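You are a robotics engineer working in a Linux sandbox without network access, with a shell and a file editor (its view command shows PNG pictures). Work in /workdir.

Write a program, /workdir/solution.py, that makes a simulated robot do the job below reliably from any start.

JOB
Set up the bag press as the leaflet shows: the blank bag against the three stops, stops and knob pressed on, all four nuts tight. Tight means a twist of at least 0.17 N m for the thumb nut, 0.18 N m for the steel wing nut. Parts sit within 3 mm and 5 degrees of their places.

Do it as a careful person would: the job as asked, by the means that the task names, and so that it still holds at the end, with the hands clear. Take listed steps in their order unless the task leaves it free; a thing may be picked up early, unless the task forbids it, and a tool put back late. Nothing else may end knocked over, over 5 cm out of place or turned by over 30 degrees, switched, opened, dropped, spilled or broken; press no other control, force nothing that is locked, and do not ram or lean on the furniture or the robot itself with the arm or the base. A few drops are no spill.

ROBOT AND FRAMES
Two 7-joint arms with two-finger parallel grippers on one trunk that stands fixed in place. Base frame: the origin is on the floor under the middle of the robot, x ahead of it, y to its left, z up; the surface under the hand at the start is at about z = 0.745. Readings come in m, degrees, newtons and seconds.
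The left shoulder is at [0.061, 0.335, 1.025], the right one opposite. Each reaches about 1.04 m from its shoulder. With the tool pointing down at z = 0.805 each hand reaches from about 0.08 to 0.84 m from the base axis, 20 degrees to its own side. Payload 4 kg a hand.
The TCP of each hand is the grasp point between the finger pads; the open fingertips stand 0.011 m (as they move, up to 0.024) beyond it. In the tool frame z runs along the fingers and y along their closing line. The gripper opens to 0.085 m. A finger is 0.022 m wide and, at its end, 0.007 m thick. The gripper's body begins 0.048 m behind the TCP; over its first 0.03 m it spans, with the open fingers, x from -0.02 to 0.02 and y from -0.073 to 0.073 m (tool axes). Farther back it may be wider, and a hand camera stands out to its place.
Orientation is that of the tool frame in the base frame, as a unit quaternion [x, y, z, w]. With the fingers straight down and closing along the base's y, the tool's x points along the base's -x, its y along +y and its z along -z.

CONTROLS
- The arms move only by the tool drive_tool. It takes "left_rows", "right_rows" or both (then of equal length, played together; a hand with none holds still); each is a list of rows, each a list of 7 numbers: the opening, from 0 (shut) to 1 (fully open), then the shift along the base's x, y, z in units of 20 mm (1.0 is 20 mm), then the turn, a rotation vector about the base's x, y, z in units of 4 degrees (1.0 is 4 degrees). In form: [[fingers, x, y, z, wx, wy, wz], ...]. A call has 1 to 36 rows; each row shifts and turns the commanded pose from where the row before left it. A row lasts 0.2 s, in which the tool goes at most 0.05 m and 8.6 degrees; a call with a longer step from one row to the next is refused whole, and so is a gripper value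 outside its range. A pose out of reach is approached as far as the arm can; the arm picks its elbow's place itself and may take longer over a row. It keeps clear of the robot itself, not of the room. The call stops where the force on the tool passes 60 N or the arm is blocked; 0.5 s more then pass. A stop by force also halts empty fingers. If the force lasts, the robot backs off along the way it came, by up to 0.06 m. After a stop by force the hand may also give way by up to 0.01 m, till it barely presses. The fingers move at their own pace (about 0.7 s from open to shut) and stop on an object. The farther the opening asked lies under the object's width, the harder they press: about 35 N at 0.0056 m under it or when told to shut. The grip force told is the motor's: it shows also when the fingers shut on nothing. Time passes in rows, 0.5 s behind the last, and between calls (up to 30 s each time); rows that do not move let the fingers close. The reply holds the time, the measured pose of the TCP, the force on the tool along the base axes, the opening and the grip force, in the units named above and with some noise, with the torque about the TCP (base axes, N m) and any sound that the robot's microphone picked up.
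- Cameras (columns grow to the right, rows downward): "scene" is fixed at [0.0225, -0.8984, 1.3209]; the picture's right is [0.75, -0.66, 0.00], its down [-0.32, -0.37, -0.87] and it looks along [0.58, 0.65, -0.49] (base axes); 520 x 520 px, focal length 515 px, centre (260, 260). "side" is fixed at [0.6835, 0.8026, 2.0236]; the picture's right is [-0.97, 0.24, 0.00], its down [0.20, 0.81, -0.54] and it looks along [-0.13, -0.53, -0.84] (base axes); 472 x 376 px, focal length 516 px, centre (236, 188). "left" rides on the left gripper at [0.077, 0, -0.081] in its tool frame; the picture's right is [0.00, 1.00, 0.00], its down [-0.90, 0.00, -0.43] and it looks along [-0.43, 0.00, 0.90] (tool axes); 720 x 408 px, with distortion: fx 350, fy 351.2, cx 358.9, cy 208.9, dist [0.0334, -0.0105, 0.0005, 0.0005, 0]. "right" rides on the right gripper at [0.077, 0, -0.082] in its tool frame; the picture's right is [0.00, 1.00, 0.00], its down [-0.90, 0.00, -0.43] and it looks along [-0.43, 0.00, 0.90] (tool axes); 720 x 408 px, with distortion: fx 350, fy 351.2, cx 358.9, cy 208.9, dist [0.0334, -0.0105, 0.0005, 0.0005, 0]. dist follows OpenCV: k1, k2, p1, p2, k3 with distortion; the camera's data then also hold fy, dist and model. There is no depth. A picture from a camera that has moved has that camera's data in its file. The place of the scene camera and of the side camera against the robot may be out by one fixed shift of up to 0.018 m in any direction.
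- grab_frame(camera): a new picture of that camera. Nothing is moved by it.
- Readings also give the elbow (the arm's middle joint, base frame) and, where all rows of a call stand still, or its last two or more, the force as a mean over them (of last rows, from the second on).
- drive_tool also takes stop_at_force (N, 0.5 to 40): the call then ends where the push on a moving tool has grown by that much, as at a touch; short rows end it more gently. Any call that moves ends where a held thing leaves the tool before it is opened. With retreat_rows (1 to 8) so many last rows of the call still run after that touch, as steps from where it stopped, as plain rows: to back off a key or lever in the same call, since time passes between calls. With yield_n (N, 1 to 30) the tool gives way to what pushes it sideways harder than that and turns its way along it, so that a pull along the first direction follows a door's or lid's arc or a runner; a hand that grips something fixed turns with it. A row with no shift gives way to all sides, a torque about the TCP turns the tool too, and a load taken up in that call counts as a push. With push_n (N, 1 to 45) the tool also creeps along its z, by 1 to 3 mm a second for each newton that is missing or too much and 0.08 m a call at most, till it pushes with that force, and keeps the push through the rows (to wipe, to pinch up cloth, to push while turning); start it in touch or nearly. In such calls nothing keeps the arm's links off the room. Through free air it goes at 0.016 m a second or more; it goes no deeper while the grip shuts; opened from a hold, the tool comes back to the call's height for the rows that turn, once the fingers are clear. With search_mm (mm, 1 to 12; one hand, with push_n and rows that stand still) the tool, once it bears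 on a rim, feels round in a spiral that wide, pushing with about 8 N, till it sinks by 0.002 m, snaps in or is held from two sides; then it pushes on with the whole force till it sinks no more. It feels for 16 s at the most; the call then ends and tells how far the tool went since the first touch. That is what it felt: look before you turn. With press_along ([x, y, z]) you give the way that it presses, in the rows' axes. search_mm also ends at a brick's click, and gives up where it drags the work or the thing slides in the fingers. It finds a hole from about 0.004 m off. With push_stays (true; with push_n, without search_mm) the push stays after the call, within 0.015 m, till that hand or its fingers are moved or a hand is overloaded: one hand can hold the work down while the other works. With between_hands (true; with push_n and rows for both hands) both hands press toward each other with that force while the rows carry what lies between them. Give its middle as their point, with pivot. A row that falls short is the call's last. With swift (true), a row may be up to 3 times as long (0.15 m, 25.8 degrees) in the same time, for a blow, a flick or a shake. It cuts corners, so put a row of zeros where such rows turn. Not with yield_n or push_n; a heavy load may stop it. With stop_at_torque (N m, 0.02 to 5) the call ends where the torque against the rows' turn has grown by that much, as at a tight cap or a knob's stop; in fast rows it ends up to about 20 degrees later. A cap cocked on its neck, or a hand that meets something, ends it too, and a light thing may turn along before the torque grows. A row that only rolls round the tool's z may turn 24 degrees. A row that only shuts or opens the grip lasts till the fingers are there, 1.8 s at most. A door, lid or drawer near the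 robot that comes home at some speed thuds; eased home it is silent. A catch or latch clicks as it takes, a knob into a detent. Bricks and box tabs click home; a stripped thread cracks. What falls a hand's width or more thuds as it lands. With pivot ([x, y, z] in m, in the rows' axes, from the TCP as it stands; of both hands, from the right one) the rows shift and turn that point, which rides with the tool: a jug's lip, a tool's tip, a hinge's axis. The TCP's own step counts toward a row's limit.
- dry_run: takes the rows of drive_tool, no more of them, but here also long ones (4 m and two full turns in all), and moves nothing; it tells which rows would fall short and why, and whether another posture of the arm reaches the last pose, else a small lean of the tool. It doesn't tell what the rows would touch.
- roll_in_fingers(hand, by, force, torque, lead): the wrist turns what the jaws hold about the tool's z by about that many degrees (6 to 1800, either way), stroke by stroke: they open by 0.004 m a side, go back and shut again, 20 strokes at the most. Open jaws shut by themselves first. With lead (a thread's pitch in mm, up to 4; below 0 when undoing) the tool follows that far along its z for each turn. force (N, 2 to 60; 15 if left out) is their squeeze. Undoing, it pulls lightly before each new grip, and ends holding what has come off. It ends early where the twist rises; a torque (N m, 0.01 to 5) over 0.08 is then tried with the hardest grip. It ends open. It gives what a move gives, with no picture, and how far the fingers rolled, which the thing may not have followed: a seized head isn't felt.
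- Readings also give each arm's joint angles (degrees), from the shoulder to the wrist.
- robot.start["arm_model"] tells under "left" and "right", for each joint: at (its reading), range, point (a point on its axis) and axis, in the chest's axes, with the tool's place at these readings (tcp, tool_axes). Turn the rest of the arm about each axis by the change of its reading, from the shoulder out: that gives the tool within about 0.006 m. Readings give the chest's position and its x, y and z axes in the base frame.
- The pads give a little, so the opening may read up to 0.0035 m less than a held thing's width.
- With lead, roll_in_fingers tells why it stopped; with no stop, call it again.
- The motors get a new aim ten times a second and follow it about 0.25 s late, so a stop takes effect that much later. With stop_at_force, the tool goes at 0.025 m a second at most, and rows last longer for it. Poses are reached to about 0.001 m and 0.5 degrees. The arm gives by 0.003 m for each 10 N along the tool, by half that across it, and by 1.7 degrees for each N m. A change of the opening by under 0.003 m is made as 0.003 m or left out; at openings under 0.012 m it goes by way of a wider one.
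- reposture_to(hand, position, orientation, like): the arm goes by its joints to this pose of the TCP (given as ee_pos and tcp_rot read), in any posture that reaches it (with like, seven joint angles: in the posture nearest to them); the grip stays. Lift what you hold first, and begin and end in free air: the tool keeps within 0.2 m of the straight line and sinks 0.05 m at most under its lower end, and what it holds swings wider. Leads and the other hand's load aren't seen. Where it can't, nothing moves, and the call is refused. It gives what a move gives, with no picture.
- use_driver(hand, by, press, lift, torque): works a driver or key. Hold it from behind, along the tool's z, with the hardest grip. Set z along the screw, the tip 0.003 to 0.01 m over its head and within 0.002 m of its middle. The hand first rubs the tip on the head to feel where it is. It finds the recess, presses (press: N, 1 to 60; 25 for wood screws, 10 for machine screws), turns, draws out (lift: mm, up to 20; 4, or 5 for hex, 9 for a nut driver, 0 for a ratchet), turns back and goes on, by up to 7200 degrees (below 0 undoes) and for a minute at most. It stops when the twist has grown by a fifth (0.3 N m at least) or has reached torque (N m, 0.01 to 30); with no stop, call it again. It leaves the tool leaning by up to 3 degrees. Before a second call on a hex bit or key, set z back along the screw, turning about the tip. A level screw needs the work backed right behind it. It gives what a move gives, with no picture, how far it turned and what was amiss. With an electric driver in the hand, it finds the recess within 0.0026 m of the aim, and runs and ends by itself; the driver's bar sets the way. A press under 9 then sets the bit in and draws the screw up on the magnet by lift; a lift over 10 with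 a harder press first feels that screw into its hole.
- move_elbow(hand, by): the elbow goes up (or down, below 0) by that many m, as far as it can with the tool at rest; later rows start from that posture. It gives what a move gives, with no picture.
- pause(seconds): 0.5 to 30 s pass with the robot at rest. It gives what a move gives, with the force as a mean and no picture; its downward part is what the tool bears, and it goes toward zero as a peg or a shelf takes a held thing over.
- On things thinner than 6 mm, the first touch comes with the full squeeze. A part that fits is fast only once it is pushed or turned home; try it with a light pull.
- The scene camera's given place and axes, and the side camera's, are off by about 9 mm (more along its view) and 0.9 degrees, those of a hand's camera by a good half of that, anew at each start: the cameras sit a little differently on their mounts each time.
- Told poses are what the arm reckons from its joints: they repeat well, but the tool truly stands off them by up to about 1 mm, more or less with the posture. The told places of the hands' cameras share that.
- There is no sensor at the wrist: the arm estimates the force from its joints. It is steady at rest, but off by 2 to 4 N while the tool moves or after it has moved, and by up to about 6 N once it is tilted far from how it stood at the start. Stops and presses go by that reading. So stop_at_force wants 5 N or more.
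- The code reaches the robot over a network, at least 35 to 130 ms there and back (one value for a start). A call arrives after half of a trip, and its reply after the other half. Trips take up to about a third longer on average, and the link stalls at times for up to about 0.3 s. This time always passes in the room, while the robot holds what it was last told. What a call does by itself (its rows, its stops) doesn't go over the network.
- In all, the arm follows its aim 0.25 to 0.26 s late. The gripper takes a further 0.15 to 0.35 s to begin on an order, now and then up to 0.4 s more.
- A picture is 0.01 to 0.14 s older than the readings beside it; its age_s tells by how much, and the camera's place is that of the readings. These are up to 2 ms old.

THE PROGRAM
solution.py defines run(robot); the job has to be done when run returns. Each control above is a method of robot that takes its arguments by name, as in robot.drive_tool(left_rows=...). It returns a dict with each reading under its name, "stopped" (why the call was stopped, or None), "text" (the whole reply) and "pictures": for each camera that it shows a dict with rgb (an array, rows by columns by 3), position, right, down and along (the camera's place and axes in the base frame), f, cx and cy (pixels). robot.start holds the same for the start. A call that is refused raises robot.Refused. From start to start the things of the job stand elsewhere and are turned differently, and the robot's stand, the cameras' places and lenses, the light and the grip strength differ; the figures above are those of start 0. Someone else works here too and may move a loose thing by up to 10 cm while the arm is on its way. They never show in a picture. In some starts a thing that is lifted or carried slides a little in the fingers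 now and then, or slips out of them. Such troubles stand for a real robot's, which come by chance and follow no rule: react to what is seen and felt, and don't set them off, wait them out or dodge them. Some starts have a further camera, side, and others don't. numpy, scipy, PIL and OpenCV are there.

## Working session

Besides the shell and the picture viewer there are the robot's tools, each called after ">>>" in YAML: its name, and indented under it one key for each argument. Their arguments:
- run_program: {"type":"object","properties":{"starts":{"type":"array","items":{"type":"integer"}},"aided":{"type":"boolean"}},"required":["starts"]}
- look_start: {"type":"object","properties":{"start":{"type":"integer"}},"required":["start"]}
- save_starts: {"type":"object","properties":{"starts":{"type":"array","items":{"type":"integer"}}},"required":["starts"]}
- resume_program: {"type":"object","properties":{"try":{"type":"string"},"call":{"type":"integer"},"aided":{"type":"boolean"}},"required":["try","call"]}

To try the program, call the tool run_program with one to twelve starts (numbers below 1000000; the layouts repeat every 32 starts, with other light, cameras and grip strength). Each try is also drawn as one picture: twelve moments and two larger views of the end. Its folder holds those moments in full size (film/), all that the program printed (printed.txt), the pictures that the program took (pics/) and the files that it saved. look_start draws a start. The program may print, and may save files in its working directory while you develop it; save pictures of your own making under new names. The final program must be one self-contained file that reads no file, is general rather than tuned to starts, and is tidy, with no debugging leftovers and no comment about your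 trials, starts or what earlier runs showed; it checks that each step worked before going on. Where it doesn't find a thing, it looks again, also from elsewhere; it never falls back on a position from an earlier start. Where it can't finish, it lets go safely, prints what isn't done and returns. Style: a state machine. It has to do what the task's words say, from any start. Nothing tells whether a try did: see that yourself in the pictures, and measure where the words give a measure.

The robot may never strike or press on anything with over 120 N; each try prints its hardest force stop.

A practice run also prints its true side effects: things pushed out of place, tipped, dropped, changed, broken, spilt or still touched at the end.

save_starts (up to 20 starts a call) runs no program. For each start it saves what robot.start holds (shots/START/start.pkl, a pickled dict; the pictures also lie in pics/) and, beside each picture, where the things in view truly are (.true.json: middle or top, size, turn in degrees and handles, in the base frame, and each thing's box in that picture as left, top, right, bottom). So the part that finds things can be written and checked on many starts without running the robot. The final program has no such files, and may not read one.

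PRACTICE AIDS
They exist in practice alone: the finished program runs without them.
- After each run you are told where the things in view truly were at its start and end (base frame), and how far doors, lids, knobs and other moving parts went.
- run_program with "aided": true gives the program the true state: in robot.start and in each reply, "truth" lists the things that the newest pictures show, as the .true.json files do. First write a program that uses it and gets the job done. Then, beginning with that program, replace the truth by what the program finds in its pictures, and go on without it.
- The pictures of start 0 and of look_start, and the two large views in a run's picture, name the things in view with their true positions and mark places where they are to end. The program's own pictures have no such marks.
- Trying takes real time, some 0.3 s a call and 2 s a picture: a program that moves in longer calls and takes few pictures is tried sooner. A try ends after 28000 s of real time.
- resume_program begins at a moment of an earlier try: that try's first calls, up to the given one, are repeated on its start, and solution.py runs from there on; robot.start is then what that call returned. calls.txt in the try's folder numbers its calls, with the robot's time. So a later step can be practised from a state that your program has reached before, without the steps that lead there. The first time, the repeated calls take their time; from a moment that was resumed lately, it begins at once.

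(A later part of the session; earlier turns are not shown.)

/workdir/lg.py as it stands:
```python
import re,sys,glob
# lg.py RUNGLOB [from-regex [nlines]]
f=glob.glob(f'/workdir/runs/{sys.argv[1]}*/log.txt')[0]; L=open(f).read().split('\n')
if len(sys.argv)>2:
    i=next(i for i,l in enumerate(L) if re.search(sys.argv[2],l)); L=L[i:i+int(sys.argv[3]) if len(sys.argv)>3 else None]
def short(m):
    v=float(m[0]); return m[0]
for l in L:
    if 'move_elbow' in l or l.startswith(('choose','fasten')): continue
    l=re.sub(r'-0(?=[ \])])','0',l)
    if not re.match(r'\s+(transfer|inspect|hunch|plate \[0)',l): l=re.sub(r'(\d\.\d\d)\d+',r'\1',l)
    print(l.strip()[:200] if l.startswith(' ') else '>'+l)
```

View /workdir/tmp/a.png

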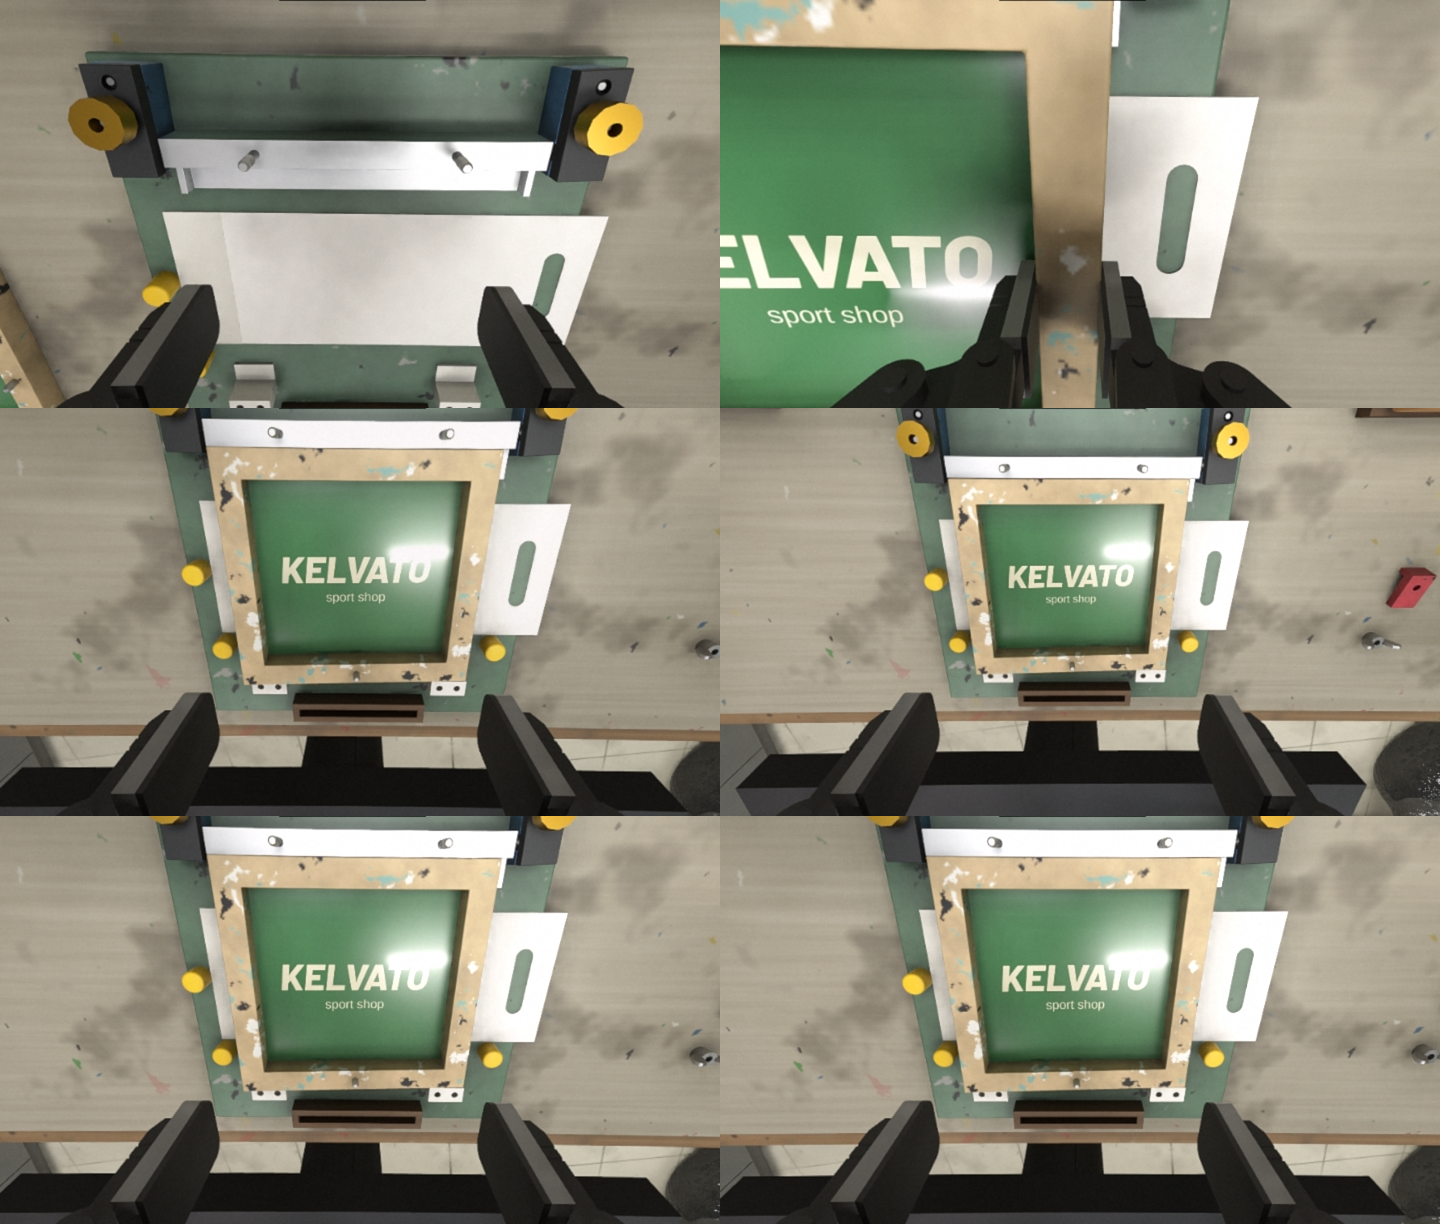

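```bash
cd /workdir && for s in 230 231 232 233 237 240 242; do awk '/^[a-z_]+ /{s=$2" "$3; st=$1} st=="check" && /in place/{print s, $0}' runs/035_start$s/log.txt ; done | grep -E "^(hinge bar|squeegee|knob|jaw)" | sed 's/#[0-9]*//' | sort | cut -c1-120; python3 lg.py 035_start242 'choose jaw' 130
```

```text
hinge bar    in place [-0.069 1.386 -0.017] [0.316 0.252 -0.108] 0.876 0.923
hinge bar    in place [-0.178 -0.414 -1.124] [-0.158 0.196 -0.165] 0.88 0.714
hinge bar    in place [-0.218 -0.211 -0.179] [-0.142 0.392 -0.116] 0.762 0.778
hinge bar    in place [-0.28 -1.552 -0.751] [0.241 0.094 0.034] 0.838 0.836
hinge bar    in place [-0.5 -1.028 -1.354] [0.101 0.155 0.186] 0.853 0.869
hinge bar    in place [1.403 1.855 -0.389] [0.015 0.112 0.092] 0.845 0.823
hinge bar    in place [2.2 -1.748 -1.409] [0 0.206 0.021] 0.823 0.918
jaw     in place [-0.646 -1.105 0.657] [-0.466 -0.247 0.472] 0.805 0.902
jaw     in place [-0.934 1.002 -1.821] [0.064 0.212 0.249] 0.708 0.937
jaw     in place [-1.237 -0.891 0.578] [-0.657 0.04 0.273] 0.713 0.871
jaw     in place [0.105 -1.024 -0.518] [-0.278 0.092 -0.034] 0.744 0.889
jaw     in place [0.567 -0.699 -0.432] [-0.877 0.894 -0.183] 0.799 0.911
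jaw     in place [0.569 -0.546 0.195] [-0.212 0.003 0.116] 0.827 0.887
jaw     in place [0.703 -0.786 -0.477] [-0.471 -0.52 0.005] 0.793 0.905
jaw     in place [0.851 -0.777 0.258] [-0.229 -0.153 0.137] 0.768 0.915
jaw     in place [0.94 -0.597 0.588] [-0.434 -0.043 -0.143] 0.811 0.892
jaw     in place [0.968 -0.592 -0.456] [-0.344 0.04 -0.063] 0.772 0.902
jaw     in place [1.115 0.699 -1.424] [0.023 0.157 0.133] 0.738 0.94
knob     in place [-0.001 0.836 -0.227] [-0.203 -0.067 -1.028] 0.685 0.236
knob     in place [-0.42 0.24 -1.119] [-0.06 -0.276 -1.25] 0.717 0.336
knob     in place [-0.733 -0.544 -0.797] [0.086 -0.206 -0.282] 0.656 0.148
knob     in place [-0.834 0.269 -0.18] [-0.788 0.201 0.931] 0.645 0.202
knob     in place [0.228 0.247 -0.026] [0.019 -0.077 -0.805] 0.633 0.244
squeegee     in place [-0.011 -0.234 -0.566] [1.162 0.577 -0.095] 0.563 0.835
squeegee     in place [-0.165 -1.104 -0.799] [0.386 0.246 -0.279] 0.595 0.838
squeegee     in place [0.108 -0.184 -0.042] [-0.007 0.032 -0.432] 0.576 0.824
squeegee     in place [0.165 -0.455 0.3] [0.627 0.882 -0.4] 0.579 0.834
squeegee     in place [0.189 -2.3 -0.665] [0.289 0.315 -0.126] 0.593 0.839
>inspect jaw #783 t1640 v77 left
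inspect jaw ([0.651 -0.442 0.618] [0.586 -0.433 0.76] -89.9 13.5 1.313)
>plan jaw #788 t1652 v78 right
transfer right final 2.3 w 24.0 pick [0.577 -0.433 0.787] 0.109 [0.026 -13.5 0] put [0.698 -0.024 0.823] -0.12 [0 0 0]
>grasp jaw #788 t1652 v78 right
pregrasp [0.49 0.03 0] [0 0.00 -0.17] (117.7 139.5) 0.82
gripped 0.02 0.02 [0.05 0.36 0.15]
>carry jaw #794 t1660 v79 right
STOPPED stopped in row 7 (right hand): the held thing left the tool
go failed True stopped in row 7 (right hand): the held thing left the tool [0.04 0.23 0.01]
TROUBLE it slipped out of the fingers
>recover jaw #795 t1662 v79 right
>inspect jaw #795 t1662 v79 right
inspect jaw ([0.523 -0.205 0.505] [0.586 -0.495 0.76] -89.8 13.5 1.203)
>plan jaw #799 t1665 v80 right
transfer right final 2.3 w 24.0 pick [0.577 -0.495 0.787] 0.226 [0.053 -13.5 0] put [0.698 -0.024 0.823] -0.12 [0 0 0]
>grasp jaw #799 t1665 v80 right
pregrasp [0.31 0.05 0] [0 0 -0.07] (112.1 139.5) 0.78
gripped 0.02 0.02 [0.25 -0.21 0.41]
>carry jaw #805 t1673 v81 right
held ([-0.74 -0.00 -0.00] [0 -0.00 0]) ([-0.73 -0.02 -0.02] [0 -0.78 -0.00]) (0.67 0.71)
base [0.3 -1.38 0] 0.82
>seat jaw #807 t1678 v83 right
seat [-0.57 0.47 -0.14] [-0.11 0.12 -0.10] [1.2 0.2 1.5] stopped in row 15 (right hand): the force on the t
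>check jaw #812 t1688 v83 right
in place [0.85 -0.77 0.25] [-0.22 -0.15 0.13] 0.76 0.91
>inspect jaw #816 t1691 v84 right
inspect jaw False
TROUBLE it is not where it was seen
>recover jaw #820 t1697 v85 right
>search_nearby jaw #820 t1697 v85 right
plate's pins [-6.5 17.8 20.1] -90.1 0 0
leaflet's easel [38.7 281.6 113.8] -90.1 0.17 0
squeegee [397.8 195.8 14.3] -4.5 0.79 0.89
holder [307.8 151.6 -9.9] 90.2 0.54 1.13
knob [455.1 -119.1 -5.9] -2.8 0.57 1.16
wing nut [478.5 -8.8 -19.0] 100.3 85.9 0.95
wing nut [346.8 -89.4 -12.2] -97.2 93.6 1.07
stop [-135.0 1.3 9.0] -90.1 0 1.09
stop [-122.0 -68.2 9.0] -90.1 0 1.12
stop [122.0 -68.2 9.0] -90.1 0 1.13
rest [-83.0 -95.2 11.0] -90.1 0 1.10
rest [83.0 -95.2 11.0] -90.1 0 1.25
hinge block [-118.0 119.2 10.5] -90.1 0 1.26
hinge block [118.0 119.2 10.5] -90.1 0 1.30
hinge bar [-1.31 94.4 22.0] -90.1 0 0.99
keeper [-118.0 119.0 25.5] -90.1 0 1.27
keeper [118.0 119.0 25.5] -90.1 0 1.29
thumb nut [-118.0 121.8 38.0] -90.1 0 1.29
thumb nut [118.0 121.8 38.0] -90.1 0 1.24
bag's stand [-320.6 159.9 -7.5] -89.6 0 0
bag [19.5 -1.2 0.5] -90.1 0 0.97
screen [-1.31 1.09 17.5] -90.1 0 0.94
jaw [-56.3 98.4 23.0] -90.1 0 1.20
jaw [196.3 -16.5 -7.0] 65.2 91.0 1.13
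plate [0.596 -0.082 0.772] -90.1 hunches ()
>inspect jaw #828 t1715 v85 right
inspect jaw ([0.947 1.167 1.012] [0.586 -0.278 0.766] -99.3 90.0 1.152)
>plan jaw #832 t1724 v86 right
transfer right STAGE 0.615 w 40.0 pick [0.581 -0.273 0.781] 80.7 [0 0 0] put [0.58 -0.333 0.781] 90.0 [0 0 0]
>grasp jaw #832 t1724 v86 right
pregrasp [0.19 -0.21 0] [-0.00 0 0.14] (134.3 157.8) 0.83
gripped 0.04 0.04 [-0.06 0.11 0.71]
>carry jaw #838 t1733 v87 right
held ([0.87 -0.00 0.00] [0 -0.01 0]) ([0.01 -0.01 0.88] [-0.00 -0.65 0.00]) (0.57 0.73)
>set_down jaw #840 t1735 v88 right
set down [0.41 0.16 0.19] None
>inspect jaw #844 t1740 v88 right
inspect jaw ([0.866 -2.2 -0.204] [0.587 -0.34 0.766] -88.7 90.0 1.093)
>plan jaw #848 t1746 v89 right
transfer right STAGE 0.515 w 8.3 pick [0.577 -0.336 0.782] 1.2 [0 0 0] put [0.576 -0.333 0.782] 0 [0 0 0]
>grasp jaw #848 t1746 v89 right
pregrasp [0.10 0.29 0] [0 0 -0.15] (86.0 118.2) 0.71
gripped 0.00 0.00 [0.38 -0.37 0.54]
>carry jaw #854 t1755 v90 right
held ([-0.68 -0.00 0] [0 -0.00 0]) ([-1.78 -0.01 1.6] [-0.00 -0.57 -0.00]) (0.38 0.5)
>set_down jaw #856 t1756 v91 right
set down [0.11 -1.13 -0.09] None
>inspect jaw #860 t1760 v91 right
inspect jaw ([-0.658 -2.9 0.069] [0.586 -0.342 0.766] -89.9 90.0 1.137)
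>plan jaw #865 t1771 v92 left
transfer left STAGE 7.1 w 8.3 pick [0.558 -0.338 0.778] 0.183 [0.175 -55.0 0] put [0.513 0.25 0.796] -30.0 [17.5 30.3 0]
>grasp jaw #865 t1771 v92 left
pregrasp [0.27 0.42 0] [0 0 -0.68] (98.1 135.2) 0.71
gripped 0.00 0.00 [-0.22 -0.69 0.69]
>carry jaw #872 t1785 v93 left
STOPPED stopped in row 14 (left hand): the held thing left the tool
go failed True stopped in row 14 (left hand): the held thing left the tool [-0.02 0.28 -0.05]
TROUBLE it slipped out of the fingers
>recover jaw #873 t1789 v93 left
>track_plate jaw #873 t1789 v93 left
plate [0.961 -0.424 0] -0.108 (1.088)
>inspect jaw #877 t1792 v93 left
inspect jaw False
TROUBLE it is not where it was seen
>recover jaw #881 t1798 v94 left
>search_nearby jaw #881 t1798 v94 left
plate's pins [-6.5 17.8 20.1] -90.2 0 0
leaflet's easel [37.7 280.7 113.8] -90.1 0.17 0
squeegee [397.0 195.5 14.3] -4.5 0.79 0.89
holder [307.1 151.2 -9.9] 90.2 0.54 1.13
knob [454.9 -119.2 -5.9] -2.8 0.57 1.16
wing nut [478.1 -8.9 -19.0] 100.3 85.9 0.95
wing nut [346.6 -89.7 -12.2] -97.2 93.6 1.07
stop [-135.0 1.3 9.0] -90.2 0 1.09
stop [-122.0 -68.2 9.0] -90.2 0 1.12
stop [122.0 -68.2 9.0] -90.2 0 1.13
rest [-83.0 -95.2 11.0] -90.2 0 1.10
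rest [83.0 -95.2 11.0] -90.2 0 1.25
hinge block [-118.0 119.2 10.5] -90.2 0 1.26
hinge block [118.0 119.2 10.5] -90.2 0 1.30
hinge bar [-1.31 94.4 22.0] -90.2 0 0.99
keeper [-118.0 119.0 25.5] -90.2 0 1.27
keeper [118.0 119.0 25.5] -90.2 0 1.29
thumb nut [-118.0 121.8 38.0] -90.2 0 1.29
thumb nut [118.0 121.8 38.0] -90.2 0 1.24
bag's stand [-321.3 158.4 -7.5] -89.6 0 0
bag [19.5 -1.2 0.5] -90.2 0 0.97
```

```bash
cd /workdir && python3 lg.py 035_start242 'search_nearby jaw #881' 400 | grep -v -E "^(plate's|leaflet|squeegee|holder|knob|wing nut|stop|rest|hinge|keeper|thumb|bag|screen|jaw \[-5)" | cut -c1-200; cat src/f_world.py
```

```text
>search_nearby jaw #881 t1798 v94 left
jaw [-40.7 -35.5 11.4] -3.6 179.6 1.23
plate [0.597 -0.082 0.772] -90.2 hunches ()
>inspect jaw #884 t1812 v94 right
inspect jaw ([-0.333 1.043 -0.136] [0.561 -0.046 0.783] -3.5 180.0 1.26)
>plan jaw #889 t1826 v95 right
transfer right ROUGH 2.4 w 25.2 pick [0.562 -0.04 0.801] 90.0 [0 0 0] put [0.505 -0.324 0.78] 90.0 [0 0 0]
>grasp jaw #889 t1826 v95 right
pregrasp [0.05 0.06 0.00] [-0.00 0 -0.15] (149.0 170.8) 0.85
gripped 0.02 0.02 [-0.04 -0.21 -0.46]
>carry jaw #895 t1835 v96 right
>set_down jaw #897 t1838 v96 right
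set down [0.22 0.24 0.50] None
>inspect jaw #901 t1843 v96 right
inspect jaw ([0.383 0.205 -0.502] [0.506 -0.329 0.762] 0.047 180.0 1.282)
>plan jaw #905 t1846 v97 right
transfer right ROUGH 2.2 w 24.0 pick [0.506 -0.323 0.78] 90.0 [0 0 0] put [0.505 -0.324 0.78] 45.0 [0 0 0]
>grasp jaw #905 t1846 v97 right
pregrasp [0.35 0.07 -0.00] [0 0 -0.02] (150.1 170.8) 0.86
gripped 0.02 0.02 [-0.23 -0.28 -0.02]
>carry jaw #911 t1854 v98 right
>set_down jaw #913 t1856 v98 right
set down [0.05 -0.17 -0.4] None
>inspect jaw #917 t1861 v98 right
inspect jaw ([1.732 -0.74 0.4] [0.503 -0.329 0.762] -44.3 180.0 1.333)
>plan jaw #921 t1863 v99 right
transfer right ROUGH 2.2 w 24.2 pick [0.507 -0.325 0.78] 45.0 [0 0 0] put [0.505 -0.324 0.78] 0 [0 0 0]
>grasp jaw #921 t1863 v99 right
pregrasp [-0.29 0.04 0] [0 0 -0.13] (148.3 170.8) 0.85
gripped 0.02 0.02 [0.76 -0.13 -0.11]
>carry jaw #927 t1872 v100 right
>set_down jaw #929 t1874 v100 right
set down [0.28 -0.30 0.09] None
>inspect jaw #933 t1878 v100 right
inspect jaw ([0.095 -1.688 -0.097] [0.499 -0.326 0.762] -89.3 180.0 1.135)
>plan jaw #937 t1881 v101 right
transfer right ROUGH 2.2 w 24.2 pick [0.505 -0.326 0.78] 0 [0 0 0] put [0.505 -0.324 0.78] -45.0 [0 0 0]
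>grasp jaw #937 t1881 v101 right
pregrasp [0.82 0.12 0] [0 0 -0.21] (148.5 170.8) 0.85
gripped 0.02 0.02 [-0.29 -0.30 0.18]
>carry jaw #943 t1890 v102 right
>set_down jaw #945 t1891 v102 right
set down [0.61 0.4 -0.09] None
>inspect jaw #949 t1896 v102 right
inspect jaw ([-0.619 -0.499 0.098] [0.501 -0.32 0.762] -135.2 180.0 1.323)
>plan jaw #953 t1899 v103 right
transfer right ROUGH 2.2 w 24.1 pick [0.505 -0.324 0.78] -45.0 [0 0 0] put [0.505 -0.324 0.78] -105.0 [0 0 0]
>grasp jaw #953 t1899 v103 right
pregrasp [-0.25 -0.26 -0.00] [0 0 -0.22] (149.8 170.8) 0.86
gripped 0.02 0.02 [-0.26 0.60 0.17]
>carry jaw #959 t1907 v104 right
>set_down jaw #961 t1910 v104 right
set down [0.29 -0.15 0.99] None
>inspect jaw #965 t1914 v104 right
inspect jaw ([1.385 0.763 -1.001] [0.508 -0.317 0.762] 164.9 180.0 1.2)
>plan jaw #969 t1921 v105 right
transfer right ROUGH 2.2 w 24.0 pick [0.507 -0.323 0.78] 75.0 [0 0 0] put [0.505 -0.324 0.78] 120.0 [0 0 0]
>grasp jaw #969 t1921 v105 right
pregrasp [0.09 0.12 0] [0 0 -0.16] (110.2 150.8) 0.71
gripped 0.02 0.02 [-0.20 0.17 -0.62]
>carry jaw #975 t1930 v106 right
>set_down jaw #977 t1931 v106 right
set down [-0.07 0.41 -0.00] None
>inspect jaw #981 t1936 v106 right
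inspect jaw ([0.384 -1.334 0] [0.502 -0.32 0.762] -150.4 180.0 1.343)
>plan jaw #985 t1943 v107 right
transfer right ROUGH 2.2 w 24.1 pick [0.505 -0.325 0.78] -60.0 [0 0 0] put [0.505 -0.324 0.78] -120.0 [0 0 0]
>grasp jaw #985 t1943 v107 right
pregrasp [-0.09 0.12 -0.00] [0 0 -0.07] (154.1 170.8) 0.88
gripped 0.02 0.02 [0.28 0.71 -0.11]
>carry jaw #991 t1951 v108 right
>set_down jaw #993 t1953 v108 right
set down [0.28 -0.05 -0.39] None
>inspect jaw #997 t1958 v108 right
inspect jaw ([1.669 0.312 0.4] [0.51 -0.318 0.762] 149.8 180.0 1.253)
>plan jaw #1001 t1964 v109 right
transfer right ROUGH 2.2 w 24.1 pick [0.507 -0.323 0.78] 60.0 [0 0 0] put [0.505 -0.324 0.78] 105.0 [0 0 0]
>grasp jaw #1001 t1964 v109 right
pregrasp [0.37 0.04 0] [-0.00 0 -0.09] (110.3 150.8) 0.71
gripped 0.02 0.02 [-0.10 0.05 -0.32]
>carry jaw #1007 t1973 v110 right
>set_down jaw #1009 t1975 v110 right
set down [-0.34 0.49 -0.1] None
>inspect jaw #1013 t1979 v110 right
inspect jaw ([-0.041 -0.37 0.1] [0.503 -0.318 0.762] -165.3 180.0 1.21)
>plan jaw #1017 t1986 v111 right
transfer right ROUGH 2.2 w 24.1 pick [0.505 -0.324 0.78] -75.0 [0 0 0] put [0.505 -0.324 0.78] -120.0 [0 0 0]
>grasp jaw #1017 t1986 v111 right
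pregrasp [0.16 -0.51 -0.00] [0 0 0.01] (155.5 170.8) 0.89
gripped 0.02 0.02 [0.88 -0.12 0.28]
>carry jaw #1023 t1994 v112 right
>set_down jaw #1025 t1996 v112 right
set down [-0.21 0.52 0.09] None
>give_up jaw #1029 t2001 v112 right
>


# ---------------------------------------------------------------- what is known of the bench

RESTING, FREE = (6, 6, 0.8, 0.7, 0.7, 15), (6, 6, 5, 15, 15, 15)
DOUBTFUL, LIKELY, SURE = 0.6, 0.76, 0.85
BENCH, BAG_CORNER = (-570, 570, -215, 380), (-480, -180, 20, 290)
BENCH_FRONT = -0.306
STANDING = Pose((0, 0, 0.061), turn(X, 93))


def best(things):
    return max(things, key=lambda thing: thing.rating, default=None)


def nearest_resting(kind, pose):
    """The resting that is most like this pose, and the thing's own direction that points up in it."""
    ways = [(resting, same.R.T @ resting.R[2]) for resting in kind.restings for same in kind.same]
    return min(ways, key=lambda way: angle_between(way[1], pose.R[2]))


class World:
    """The things found so far, each where it was last seen."""

    def __init__(self):
        self.things, self.hunches = [], []
        self.plate = self.mat = None

    def all(self, *kinds):
        return [thing for thing in self.things if thing.kind in kinds]

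    def one(self, kind):
        return self.plate if kind is PLATE else self.all(kind)[0]

    def loose(self, *kinds):
        return [thing for thing in self.all(*kinds) if not thing.base]

    def others(self, *things):
        return [thing for thing in self.things if thing not in things]

    def forget(self, *things):
        self.things = self.others(*things)

    def without(self, *things):
        world = copy.copy(self)
        world.forget(*things)
        return world

    def riders(self, base):
        """The base with all that is fitted to it."""
        return [base] + [rider for thing in self.things if thing.base is base for rider in self.riders(thing)]

    def shift(self, base, motion):
        for thing in self.riders(base):
            thing.pose = motion @ thing.pose

    def missing(self, kind):
        return len(self.all(kind)) < kind.count

    def open_hunches(self):
        """The unclear patches that could be a part that is still missing."""
        return [hunch for hunch in self.hunches if any(map(self.missing, hunch[1]))]

    def area(self, x0, x1, y0, y1, z, cell):
        """A chart of this part of the bench, given in mm in the plate's frame."""
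        corners = self.plate.pose(box(x0, x1, y0, y1, 0, 0) * MM)
        return Chart(corners.min(0), corners.max(0), z, cell)

    def ground(self, points, *but):
        """The height of the bench, the mat, the plate or the screen under the points."""
        level = np.full(len(points), BENCH_LEVEL)
        for surface in (self.mat, self.plate):
            inside = (np.abs(surface.pose.inv(points)[:, :2]) < surface.shape.corners[:, :2].max(0)).all(1)
            level[inside] = surface.pose.p[2]
        for screen in self.all(SCREEN):
            if screen not in but and screen.pose.tilt < 5:
                beyond_mesh = (np.abs(screen.pose.inv(points)[:, :2]) - (0.08, 0.075)).max(1)
                level = np.where(beyond_mesh < 0.02, screen.pose.p[2] + 0.02 * (beyond_mesh > 0), level)
        return level

    def levels(self, place, reach):
        """The heights on which a thing near this place may lie."""
        return sorted(set(self.ground(place + lathe([(0, 0), (reach, 0)], sides=8))))

    def dress(self, views, *but):
        """The views, knowing of all things but these."""
        for view in views:
            view.surfaces = [surface for surface in (self.mat, self.plate) if surface]
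        return [view.among(self.others(*but)) for view in views]

    def overlap(self, thing, *but):
        """The share of the thing that would lie inside other things."""
        points = thing.pose(thing.shape.points)
        inside = points[:, 2] < self.ground(points, thing, *but) - 4 * MM
        for other in self.others(thing, *but):
            if np.linalg.norm(other.place - thing.place) < other.shape.radius + thing.shape.radius:
                inside |= other.shape.contains(other.pose.inv(points), -0.5 * MM)
        return inside.mean()

    def clearance(self, boxes, pose, *but, enough=0.02):
        """How far these boxes stay from the ground and from all things but these."""
        corners, back = pose(box_corners(boxes)), pose.inv
        gap = min(enough, (corners[:, 2] - self.ground(corners, *self.all(SCREEN))).min())
        things = [self.plate] + self.others(*but)
        roughly = box_gaps(back([thing.place for thing in things]), boxes) - [thing.shape.radius for thing in things]
        for thing in itertools.compress(things, roughly < gap):
            gap = min(gap, box_gaps((back @ thing.pose)(thing.shape.points), boxes).min(),
                      thing.shape.gaps(thing.pose.inv(corners)).min())
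        return gap

    def has_room(self, thing, pose):
        """Whether the thing could stand here, on one level and clear of all else."""
        return (np.ptp(self.ground(pose(thing.shape.corners), thing)) < MM
                and self.clearance(thing.shape.boxes, pose.raised(0.02), thing) > 6 * MM
                and self.overlap(Thing(thing.kind, pose), thing) == 0)

    def nearest_obstacle(self, thing):
        """The loose part that crowds this one most, or None."""
        def room(other):
            points = other.pose(other.shape.points)
            apart = np.linalg.norm(points[:, :2] - thing.place[:2], axis=1) - (points[:, 2] - thing.place[2])
            return apart.min() + 0.03 * other.troubles

        return min((other for other in self.loose(SQUEEGEE, BAR, *SMALL_KINDS) if other is not thing and room(other) < 0.08),
                   key=room, default=None)

    def free_spots(self, thing, wishes, highest=PLATE_LEVEL):
        """For each wished place, a level spot near it with room for the thing."""
        chart = self.area(*BENCH, 0, 5 * MM)
        level = self.ground(chart.grid.reshape(-1, 3), *self.all(SCREEN)).reshape(chart.shape).astype(np.float32)
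        free = ((cv2.dilate(level, None) == cv2.erode(level, None)) & (level > MAT_LEVEL - MM) & (level < highest + MM)).astype(np.uint8)
        for other in self.others(thing):
            for piece in other.shape.pieces:
                cells = (other.pose(piece)[:, :2] - chart.low) / chart.cell
                cv2.fillConvexPoly(free, cv2.convexHull(np.round(cells[:, ::-1]).astype(np.int32)), 0)
        room = cv2.distanceTransform(free, cv2.DIST_L2, 3) * chart.cell - min(thing.shape.radius, 0.05)
        costs = [np.linalg.norm(chart.grid[..., :2] - wish[:2], axis=2) / 0.1 + 3 * ramp(room, 0.06, 0.01) + 9 * (room < 0.01)
                 for wish in wishes]
        cells = {np.unravel_index(cost.argmin(), chart.shape) for cost in costs}
        return [np.r_[chart.grid[cell][:2], level[cell]] for cell in sorted(cells)]

    # ------------------------------------------------------------ small parts

    def likeliest(self, sightings):
        """The sightings in order: first the one that is best borne out, explains most, and lies as things do."""
        most = max(thing.evidence for thing in sightings) + 1

        def likelihood(thing):
            resting, up = nearest_resting(thing.kind, thing.pose)
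            on_a_step = len(self.levels(thing.place, thing.shape.radius)) > 1
            propped = ramp(angle_between(up, thing.pose.R[2]), 2, 6) * (0.03 if on_a_step else 0.1)
            return (thing.rating + 0.3 * np.log((thing.evidence + 1) / most) + 0.08 * (resting is thing.kind.restings[0])
                    - propped - self.overlap(thing))

        return sorted(sightings, key=likelihood, reverse=True)

    def settle(self, thing, eye):
        """Slides the thing along the line of sight till it touches the ground; pictures tell its distance least well."""
        up = nearest_resting(thing.kind, thing.pose)[1]
        if angle_between(up, thing.pose.R[2]) < 4 and thing.kind in SMALL_KINDS:
            thing.pose = thing.pose.turned(Rotation.align_vectors([Z], [thing.pose.R @ up])[0].as_matrix(), thing.place)
        points = thing.pose(thing.shape.points)
        gaps = [(points[:, 2] - self.ground(points + shift, thing)).min() for shift in lathe([(0, 0), (2 * MM, 0)], sides=4)]
        gap, sight = min(gaps, key=abs), unit(eye - thing.place)
        if abs(gap) < 5 * MM:
            thing.pose = thing.pose.shifted(-gap * sight / sight[2])

    def identify(self, views, kinds, place, thorough=False, hints=()):
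        """The small part of one of these kinds that best explains what shows at this place."""
        views = nearest_views(views, place, 3)
        if not views:
            return None
        levels = self.levels(place, 0.015)

        def guesses(ways, count):
            ranked = {kind: silhouette_guesses(views, kind, place, ways(kind)) for kind in kinds}
            most = max(found[0][0] for found in ranked.values())
            return [(kind, pose) for kind in kinds for cover, pose in ranked[kind][:count] if cover >= min(0.6 * most, most)]

        found = [sighting(views, kind, fit(views[:2], kind.shape, pose, RESTING, (5, 3, 2)))
                 for kind, pose in guesses(lambda kind: [way.raised(z) for way in kind.restings for z in levels], 14)]
        found += [sighting(views, thing.kind, fit(views, thing.shape, thing.pose, RESTING)) for thing in hints]
        found = self.likeliest(found)[:4]
        if len(views) > 1 and found[0].rating > 0.4:
            found += [sighting(views, thing.kind, fit(views, thing.shape, thing.pose, FREE, (5, 4, 3, 2, 2))) for thing in found]
            if thorough and best(found).rating < 1:
                found += [sighting(views, kind, fit(views, kind.shape, pose, FREE, (8, 6, 4, 3, 2, 2)))
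                          for kind, pose in guesses(lambda kind: [way.raised(levels[0]) for way in kind.leanings], 40)]
        return self.likeliest(found)[0]

    def spot_small_parts(self, views, kinds, anywhere=False, patience=12):
        """Adds the missing parts of these kinds that the views clearly show; unclear patches become hunches."""
        flat = self.all(BAG, SCREEN) if anywhere else []
        chart, tried = self.area(*BENCH, MAT_LEVEL + 8 * MM, 1.5 * MM), [hunch[1:] for hunch in self.hunches]
        for tone, place in colour_patches(self.dress(views, *flat), chart, sorted({kind.tone for kind in kinds})):
            alike = lookalikes(tone)
            taken = any(np.linalg.norm((thing.place - place)[:2]) < thing.shape.radius for thing in self.all(*SMALL_KINDS))
            again = any(alike == kinds_tried and np.linalg.norm((place - there)[:2]) < 0.012 for kinds_tried, there in tried)
            printed = not anywhere and any((np.abs(screen.pose.inv(place)[:2]) < 0.1).all() for screen in self.all(SCREEN))
            if taken or again or printed or not patience or not any(self.missing(kind) for kind in alike if kind in kinds):
                continue
            tried.append((alike, place))
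            place = np.r_[place[:2], self.ground(place[None])[0] + 8 * MM]
            thing = self.identify(self.dress(views, *flat), alike, place)
            if not (thing and self.admit(thing, SURE)):
                self.hunches.append((thing.rating - 0.05 * len(self.hunches) if thing else 0.0, alike, place))
                patience -= 1

    def admit(self, thing, least):
        """Adds a sighting that is good enough; if there are then too many of its kind, the worst one goes."""
        if thing.rating < least or self.overlap(thing) > 0.2 or self.mat.pose.inv(thing.place)[1] < BENCH_FRONT:
            return False
        self.things.append(thing)
        self.forget(*sorted(self.all(thing.kind), key=lambda other: (bool(other.base), other.rating))[:-thing.kind.count])
        return True

    # ------------------------------------------------------------ large things

    def sight(self, views, kind, pose, slack):
        """A sighting of a large thing near this pose."""
        near = clearest_views(self.dress(views), kind.shape, pose, 4 if kind.shape.radius < 0.2 else len(views))
        return sighting(near, kind, fit(near, kind.shape, pose, slack, (8, 5, 3, 2, 2)))

    def sight_large(self, views, kind, restings, area, yaws, count=5):
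        """Sightings of a large thing that rests in one of these ways within the area."""
        found = []
        for resting in restings:
            points = resting(kind.shape.points)
            lengths = np.array([np.sum(np.abs(points[:, 2] - z) < 2 * MM) for z in points[:, 2]])
            height = points[lengths > 0.5 * lengths.max(), 2].max()
            middle = resting.inv(points[np.abs(points[:, 2] - height) < 2 * MM].mean(0))
            for pose in outline_candidates(self.dress(views), kind.shape, resting, height, area, yaws, count):
                for flip in (0, 180) if np.ptp(yaws) > 150 and kind is not SCREEN else (0,):
                    found.append(self.sight(views, kind, pose.turned(turn(Z, flip), pose(middle)), (8, 8, 0.3, 0.7, 0.7, 3)))
        return found

    def pin_score(self, views, screen, pose):
        """How well the views show the screen's pin where this pose puts it."""
        pin = Shape(SCREEN_PINS, step=0.7)
        views = clearest_views(self.dress(views, screen), pin, pose, 4)
        return edge_score(views, pin, fit(views, pin, pose, (1, 1, 0.3, 0.01, 0.01, 0.01), (3, 2)))

    def spot_large(self, views, kind, area=BENCH, all_ways=False, hints=()):
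        """Adds this large loose thing if the views show it within the area."""
        restings = kind.restings if kind is SQUEEGEE or all_ways and kind is not SCREEN else kind.restings[:1]
        yaws = range(0, 180, 2 if kind.shape.radius > 0.1 else 4)
        chart = self.area(*area, MAT_LEVEL, 2.5 * MM)
        if kind is BAG:
            yaw = round(self.plate.pose.yaw)
            found = self.sight_large(views, BAG, [STANDING], chart, range(yaw - 30, yaw + 31, 2))
            found += [self.sight(views, BAG, best(found).pose @ placed(x * MM), RESTING) for x in (-24, -12, 12, 24)]
        else:
            found = self.sight_large([view.among([self.plate]) for view in views], kind, restings, chart, yaws)
        if all_ways:
            found += self.sight_large(views, kind, restings, self.area(-150, 150, -150, 150, PLATE_LEVEL, 2.5 * MM), yaws)
        found += [self.sight(views, kind, pose, slack) for pose in hints for slack in (RESTING, FREE)]
        thing = best(thing for thing in found if self.overlap(thing) < 0.15)
        if not thing or thing.rating < DOUBTFUL + 0.1 * (kind is BAR):
            return None
        if kind is SCREEN:
            thing.pose = max((thing.pose @ way for way in TWO_WAYS), key=lambda pose: self.pin_score(views, thing, pose))
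        if kind is BAG and thing.pose.tilt > 60:
            self.things.append(Thing(BAG_STAND, placed(*thing.pose((0, -0.05, 0))[:2], MAT_LEVEL, thing.pose.yaw)))
        self.things.append(thing)
        return thing

    def spot_again(self, views, thing):
        """Looks for the thing at its last place; tells whether it is there, else it is forgotten."""
        self.forget(thing, *self.all(BAG_STAND) * (thing.kind is BAG and thing.pose.tilt > 60))
        if thing.kind in SMALL_KINDS:
            seen = self.spot_at(views, lookalikes(thing.kind.tone), thing.place, [thing])
        else:
            x, y, _ = self.plate.pose.inv(thing.place) / MM
            seen = self.spot_large(views, thing.kind, (x - 120, x + 120, y - 120, y + 120), thing.troubles > 0, [thing.pose])
        if seen and seen.kind is thing.kind:
            thing.pose, thing.rating = seen.pose, seen.rating
            self.things = self.others(seen) + [thing]
        return thing in self.things

    def spot_at(self, views, kinds, place, hints=()):
        """Adds the small part that close views show at this place, and returns it."""
        thing = self.identify(self.dress(views), kinds, place, True, hints)
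        if thing:
            self.settle(thing, np.mean([view.pose.p for view in views], 0))
        return thing if thing and self.admit(thing, LIKELY if hints else SURE) else None

    def spot_plate(self, views):
        """Finds the plate roughly; till the mat and the leaflet are found, all the room behind it counts as taken."""
        middle = colour_peak(views, "green", Chart((0.1, -0.6), (1.1, 0.6), PLATE_LEVEL, 6 * MM), 0.29)
        plate = best(self.sight_large(views, PLATE, [placed(z=PLATE_THICKNESS)],
                                      Chart(middle - 0.05, middle + 0.05, MAT_LEVEL, 3 * MM), range(-120, -59, 2)))
        if plate and plate.rating > DOUBTFUL:
            self.plate = Thing(PLATE, placed(*plate.pose.p[:2], PLATE_LEVEL, plate.pose.yaw))
            self.mat = Thing(MAT, self.plate.pose.raised(-PLATE_THICKNESS))
            self.things = [Thing(EASEL, self.mat.pose @ placed(x, 0.17)) for x in (-0.05, 0.05)]

    def plate_near(self, views, pose):
        """A sighting of the plate within a few centimetres of this pose."""
        near = clearest_views(views, PLATE_SHAPE, pose, 6)
        pose = fit(near, PLATE_SHAPE, pose, (15, 15, 0.05, 0.005, 0.005, 2), (14, 8, 5, 3))
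        pose = slid_onto_edges(near, [PLATE_SHAPE, PINS_SHAPE], pose, 0.027)
        pose = fit(views, WHOLE_PLATE_SHAPE, pose, (2, 2, 0.05, 0.005, 0.005, 0.5), (3, 2, 2))
        return sighting(near, PLATE, placed(*pose.p[:2], PLATE_LEVEL, pose.yaw))

    def track_plate(self, views):
        """Finds where the plate has been shifted to; what is fitted to it has gone along."""
        yaw, middle = round(self.plate.pose.yaw), self.plate.pose.p[:2]
        found = [self.plate_near(self.dress(views, *self.all(PINS)), self.plate.pose)]
        if found[0].rating < SURE:
            views = self.dress(views, *self.riders(self.plate))
            chart = Chart(middle - 0.12, middle + 0.12, MAT_LEVEL, 3 * MM)
            found += [self.plate_near(views, pose) for pose in
                      outline_candidates(views, PLATE_SHAPE, placed(z=PLATE_THICKNESS), PLATE_THICKNESS, chart, range(yaw - 20, yaw + 21, 2), 3)]
        seen = best(found)
        log("plate", (seen.pose.p - self.plate.pose.p) / MM, seen.pose.yaw - self.plate.pose.yaw, [it.rating for it in found])  #DEV
        if seen.rating > DOUBTFUL:
            self.shift(self.plate, seen.pose @ self.plate.pose.inv)

    def track_stops(self, views):
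        """Puts the plate where the three stops on it show."""
        views = self.dress(views, *self.all(STOP, PINS, BAG))
        pose = slid_onto_edges(views, [THREE_STOPS_SHAPE], self.plate.pose, 0.01)
        pose = fit(views, THREE_STOPS_SHAPE, pose, (3, 3, 0.3, 0.01, 0.01, 1), (5, 3, 2, 2))
        self.shift(self.plate, placed(*pose.p[:2], PLATE_LEVEL, pose.yaw) @ self.plate.pose.inv)

    def spot_fixtures(self, views):
        """Finds the plate exactly, the mat under it and the leaflet's easel behind it."""
        self.things = []
        self.plate.pose = self.plate_near(views, self.plate.pose).pose
        yaw = round(self.plate.pose.yaw)
        mat = best(self.sight_large(views, MAT, [placed(z=MAT_THICKNESS)],
                                    self.area(-200, 200, -150, 200, BENCH_LEVEL, 3 * MM), range(yaw - 6, yaw + 7), 3))
        self.mat.pose = placed(*mat.pose.p[:2], MAT_LEVEL, mat.pose.yaw)
        feet = outline_candidates(views, LEAFLET_SHAPE, Pose(), 3 * MM, self.area(-250, 250, 165, 330, MAT_LEVEL, 2.5 * MM),
                                  np.arange(yaw - 8, yaw + 8, 0.5), 3)
        near = clearest_views(views, LEAFLET_SHAPE, feet[0], 8)
        leaflet = best(sighting(near, LEAFLET, fit(near, LEAFLET_SHAPE, foot @ placed(x * MM), (10, 5, 0.3, 0.1, 0.1, 1), (12, 6, 3)))
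                       for foot in feet for x in range(-60, 61, 12))
        self.things = [Thing(PINS, self.plate.pose), Thing(EASEL, leaflet.pose)]
        self.things[0].base = self.plate
        return min(mat.rating, leaflet.rating) > DOUBTFUL

    def spot_loose_things(self, views, kinds, all_ways=False):
        """Adds what is missing of these kinds, the large ones first."""
        for kind in kinds:
            if kind not in SMALL_KINDS and self.missing(kind):
                self.spot_large(views, kind, BAG_CORNER if kind is BAG and not all_ways else BENCH, all_ways)
        if any(self.missing(kind) for kind in kinds if kind in SMALL_KINDS):
            self.spot_small_parts(views, [kind for kind in kinds if kind in SMALL_KINDS], all_ways)
```

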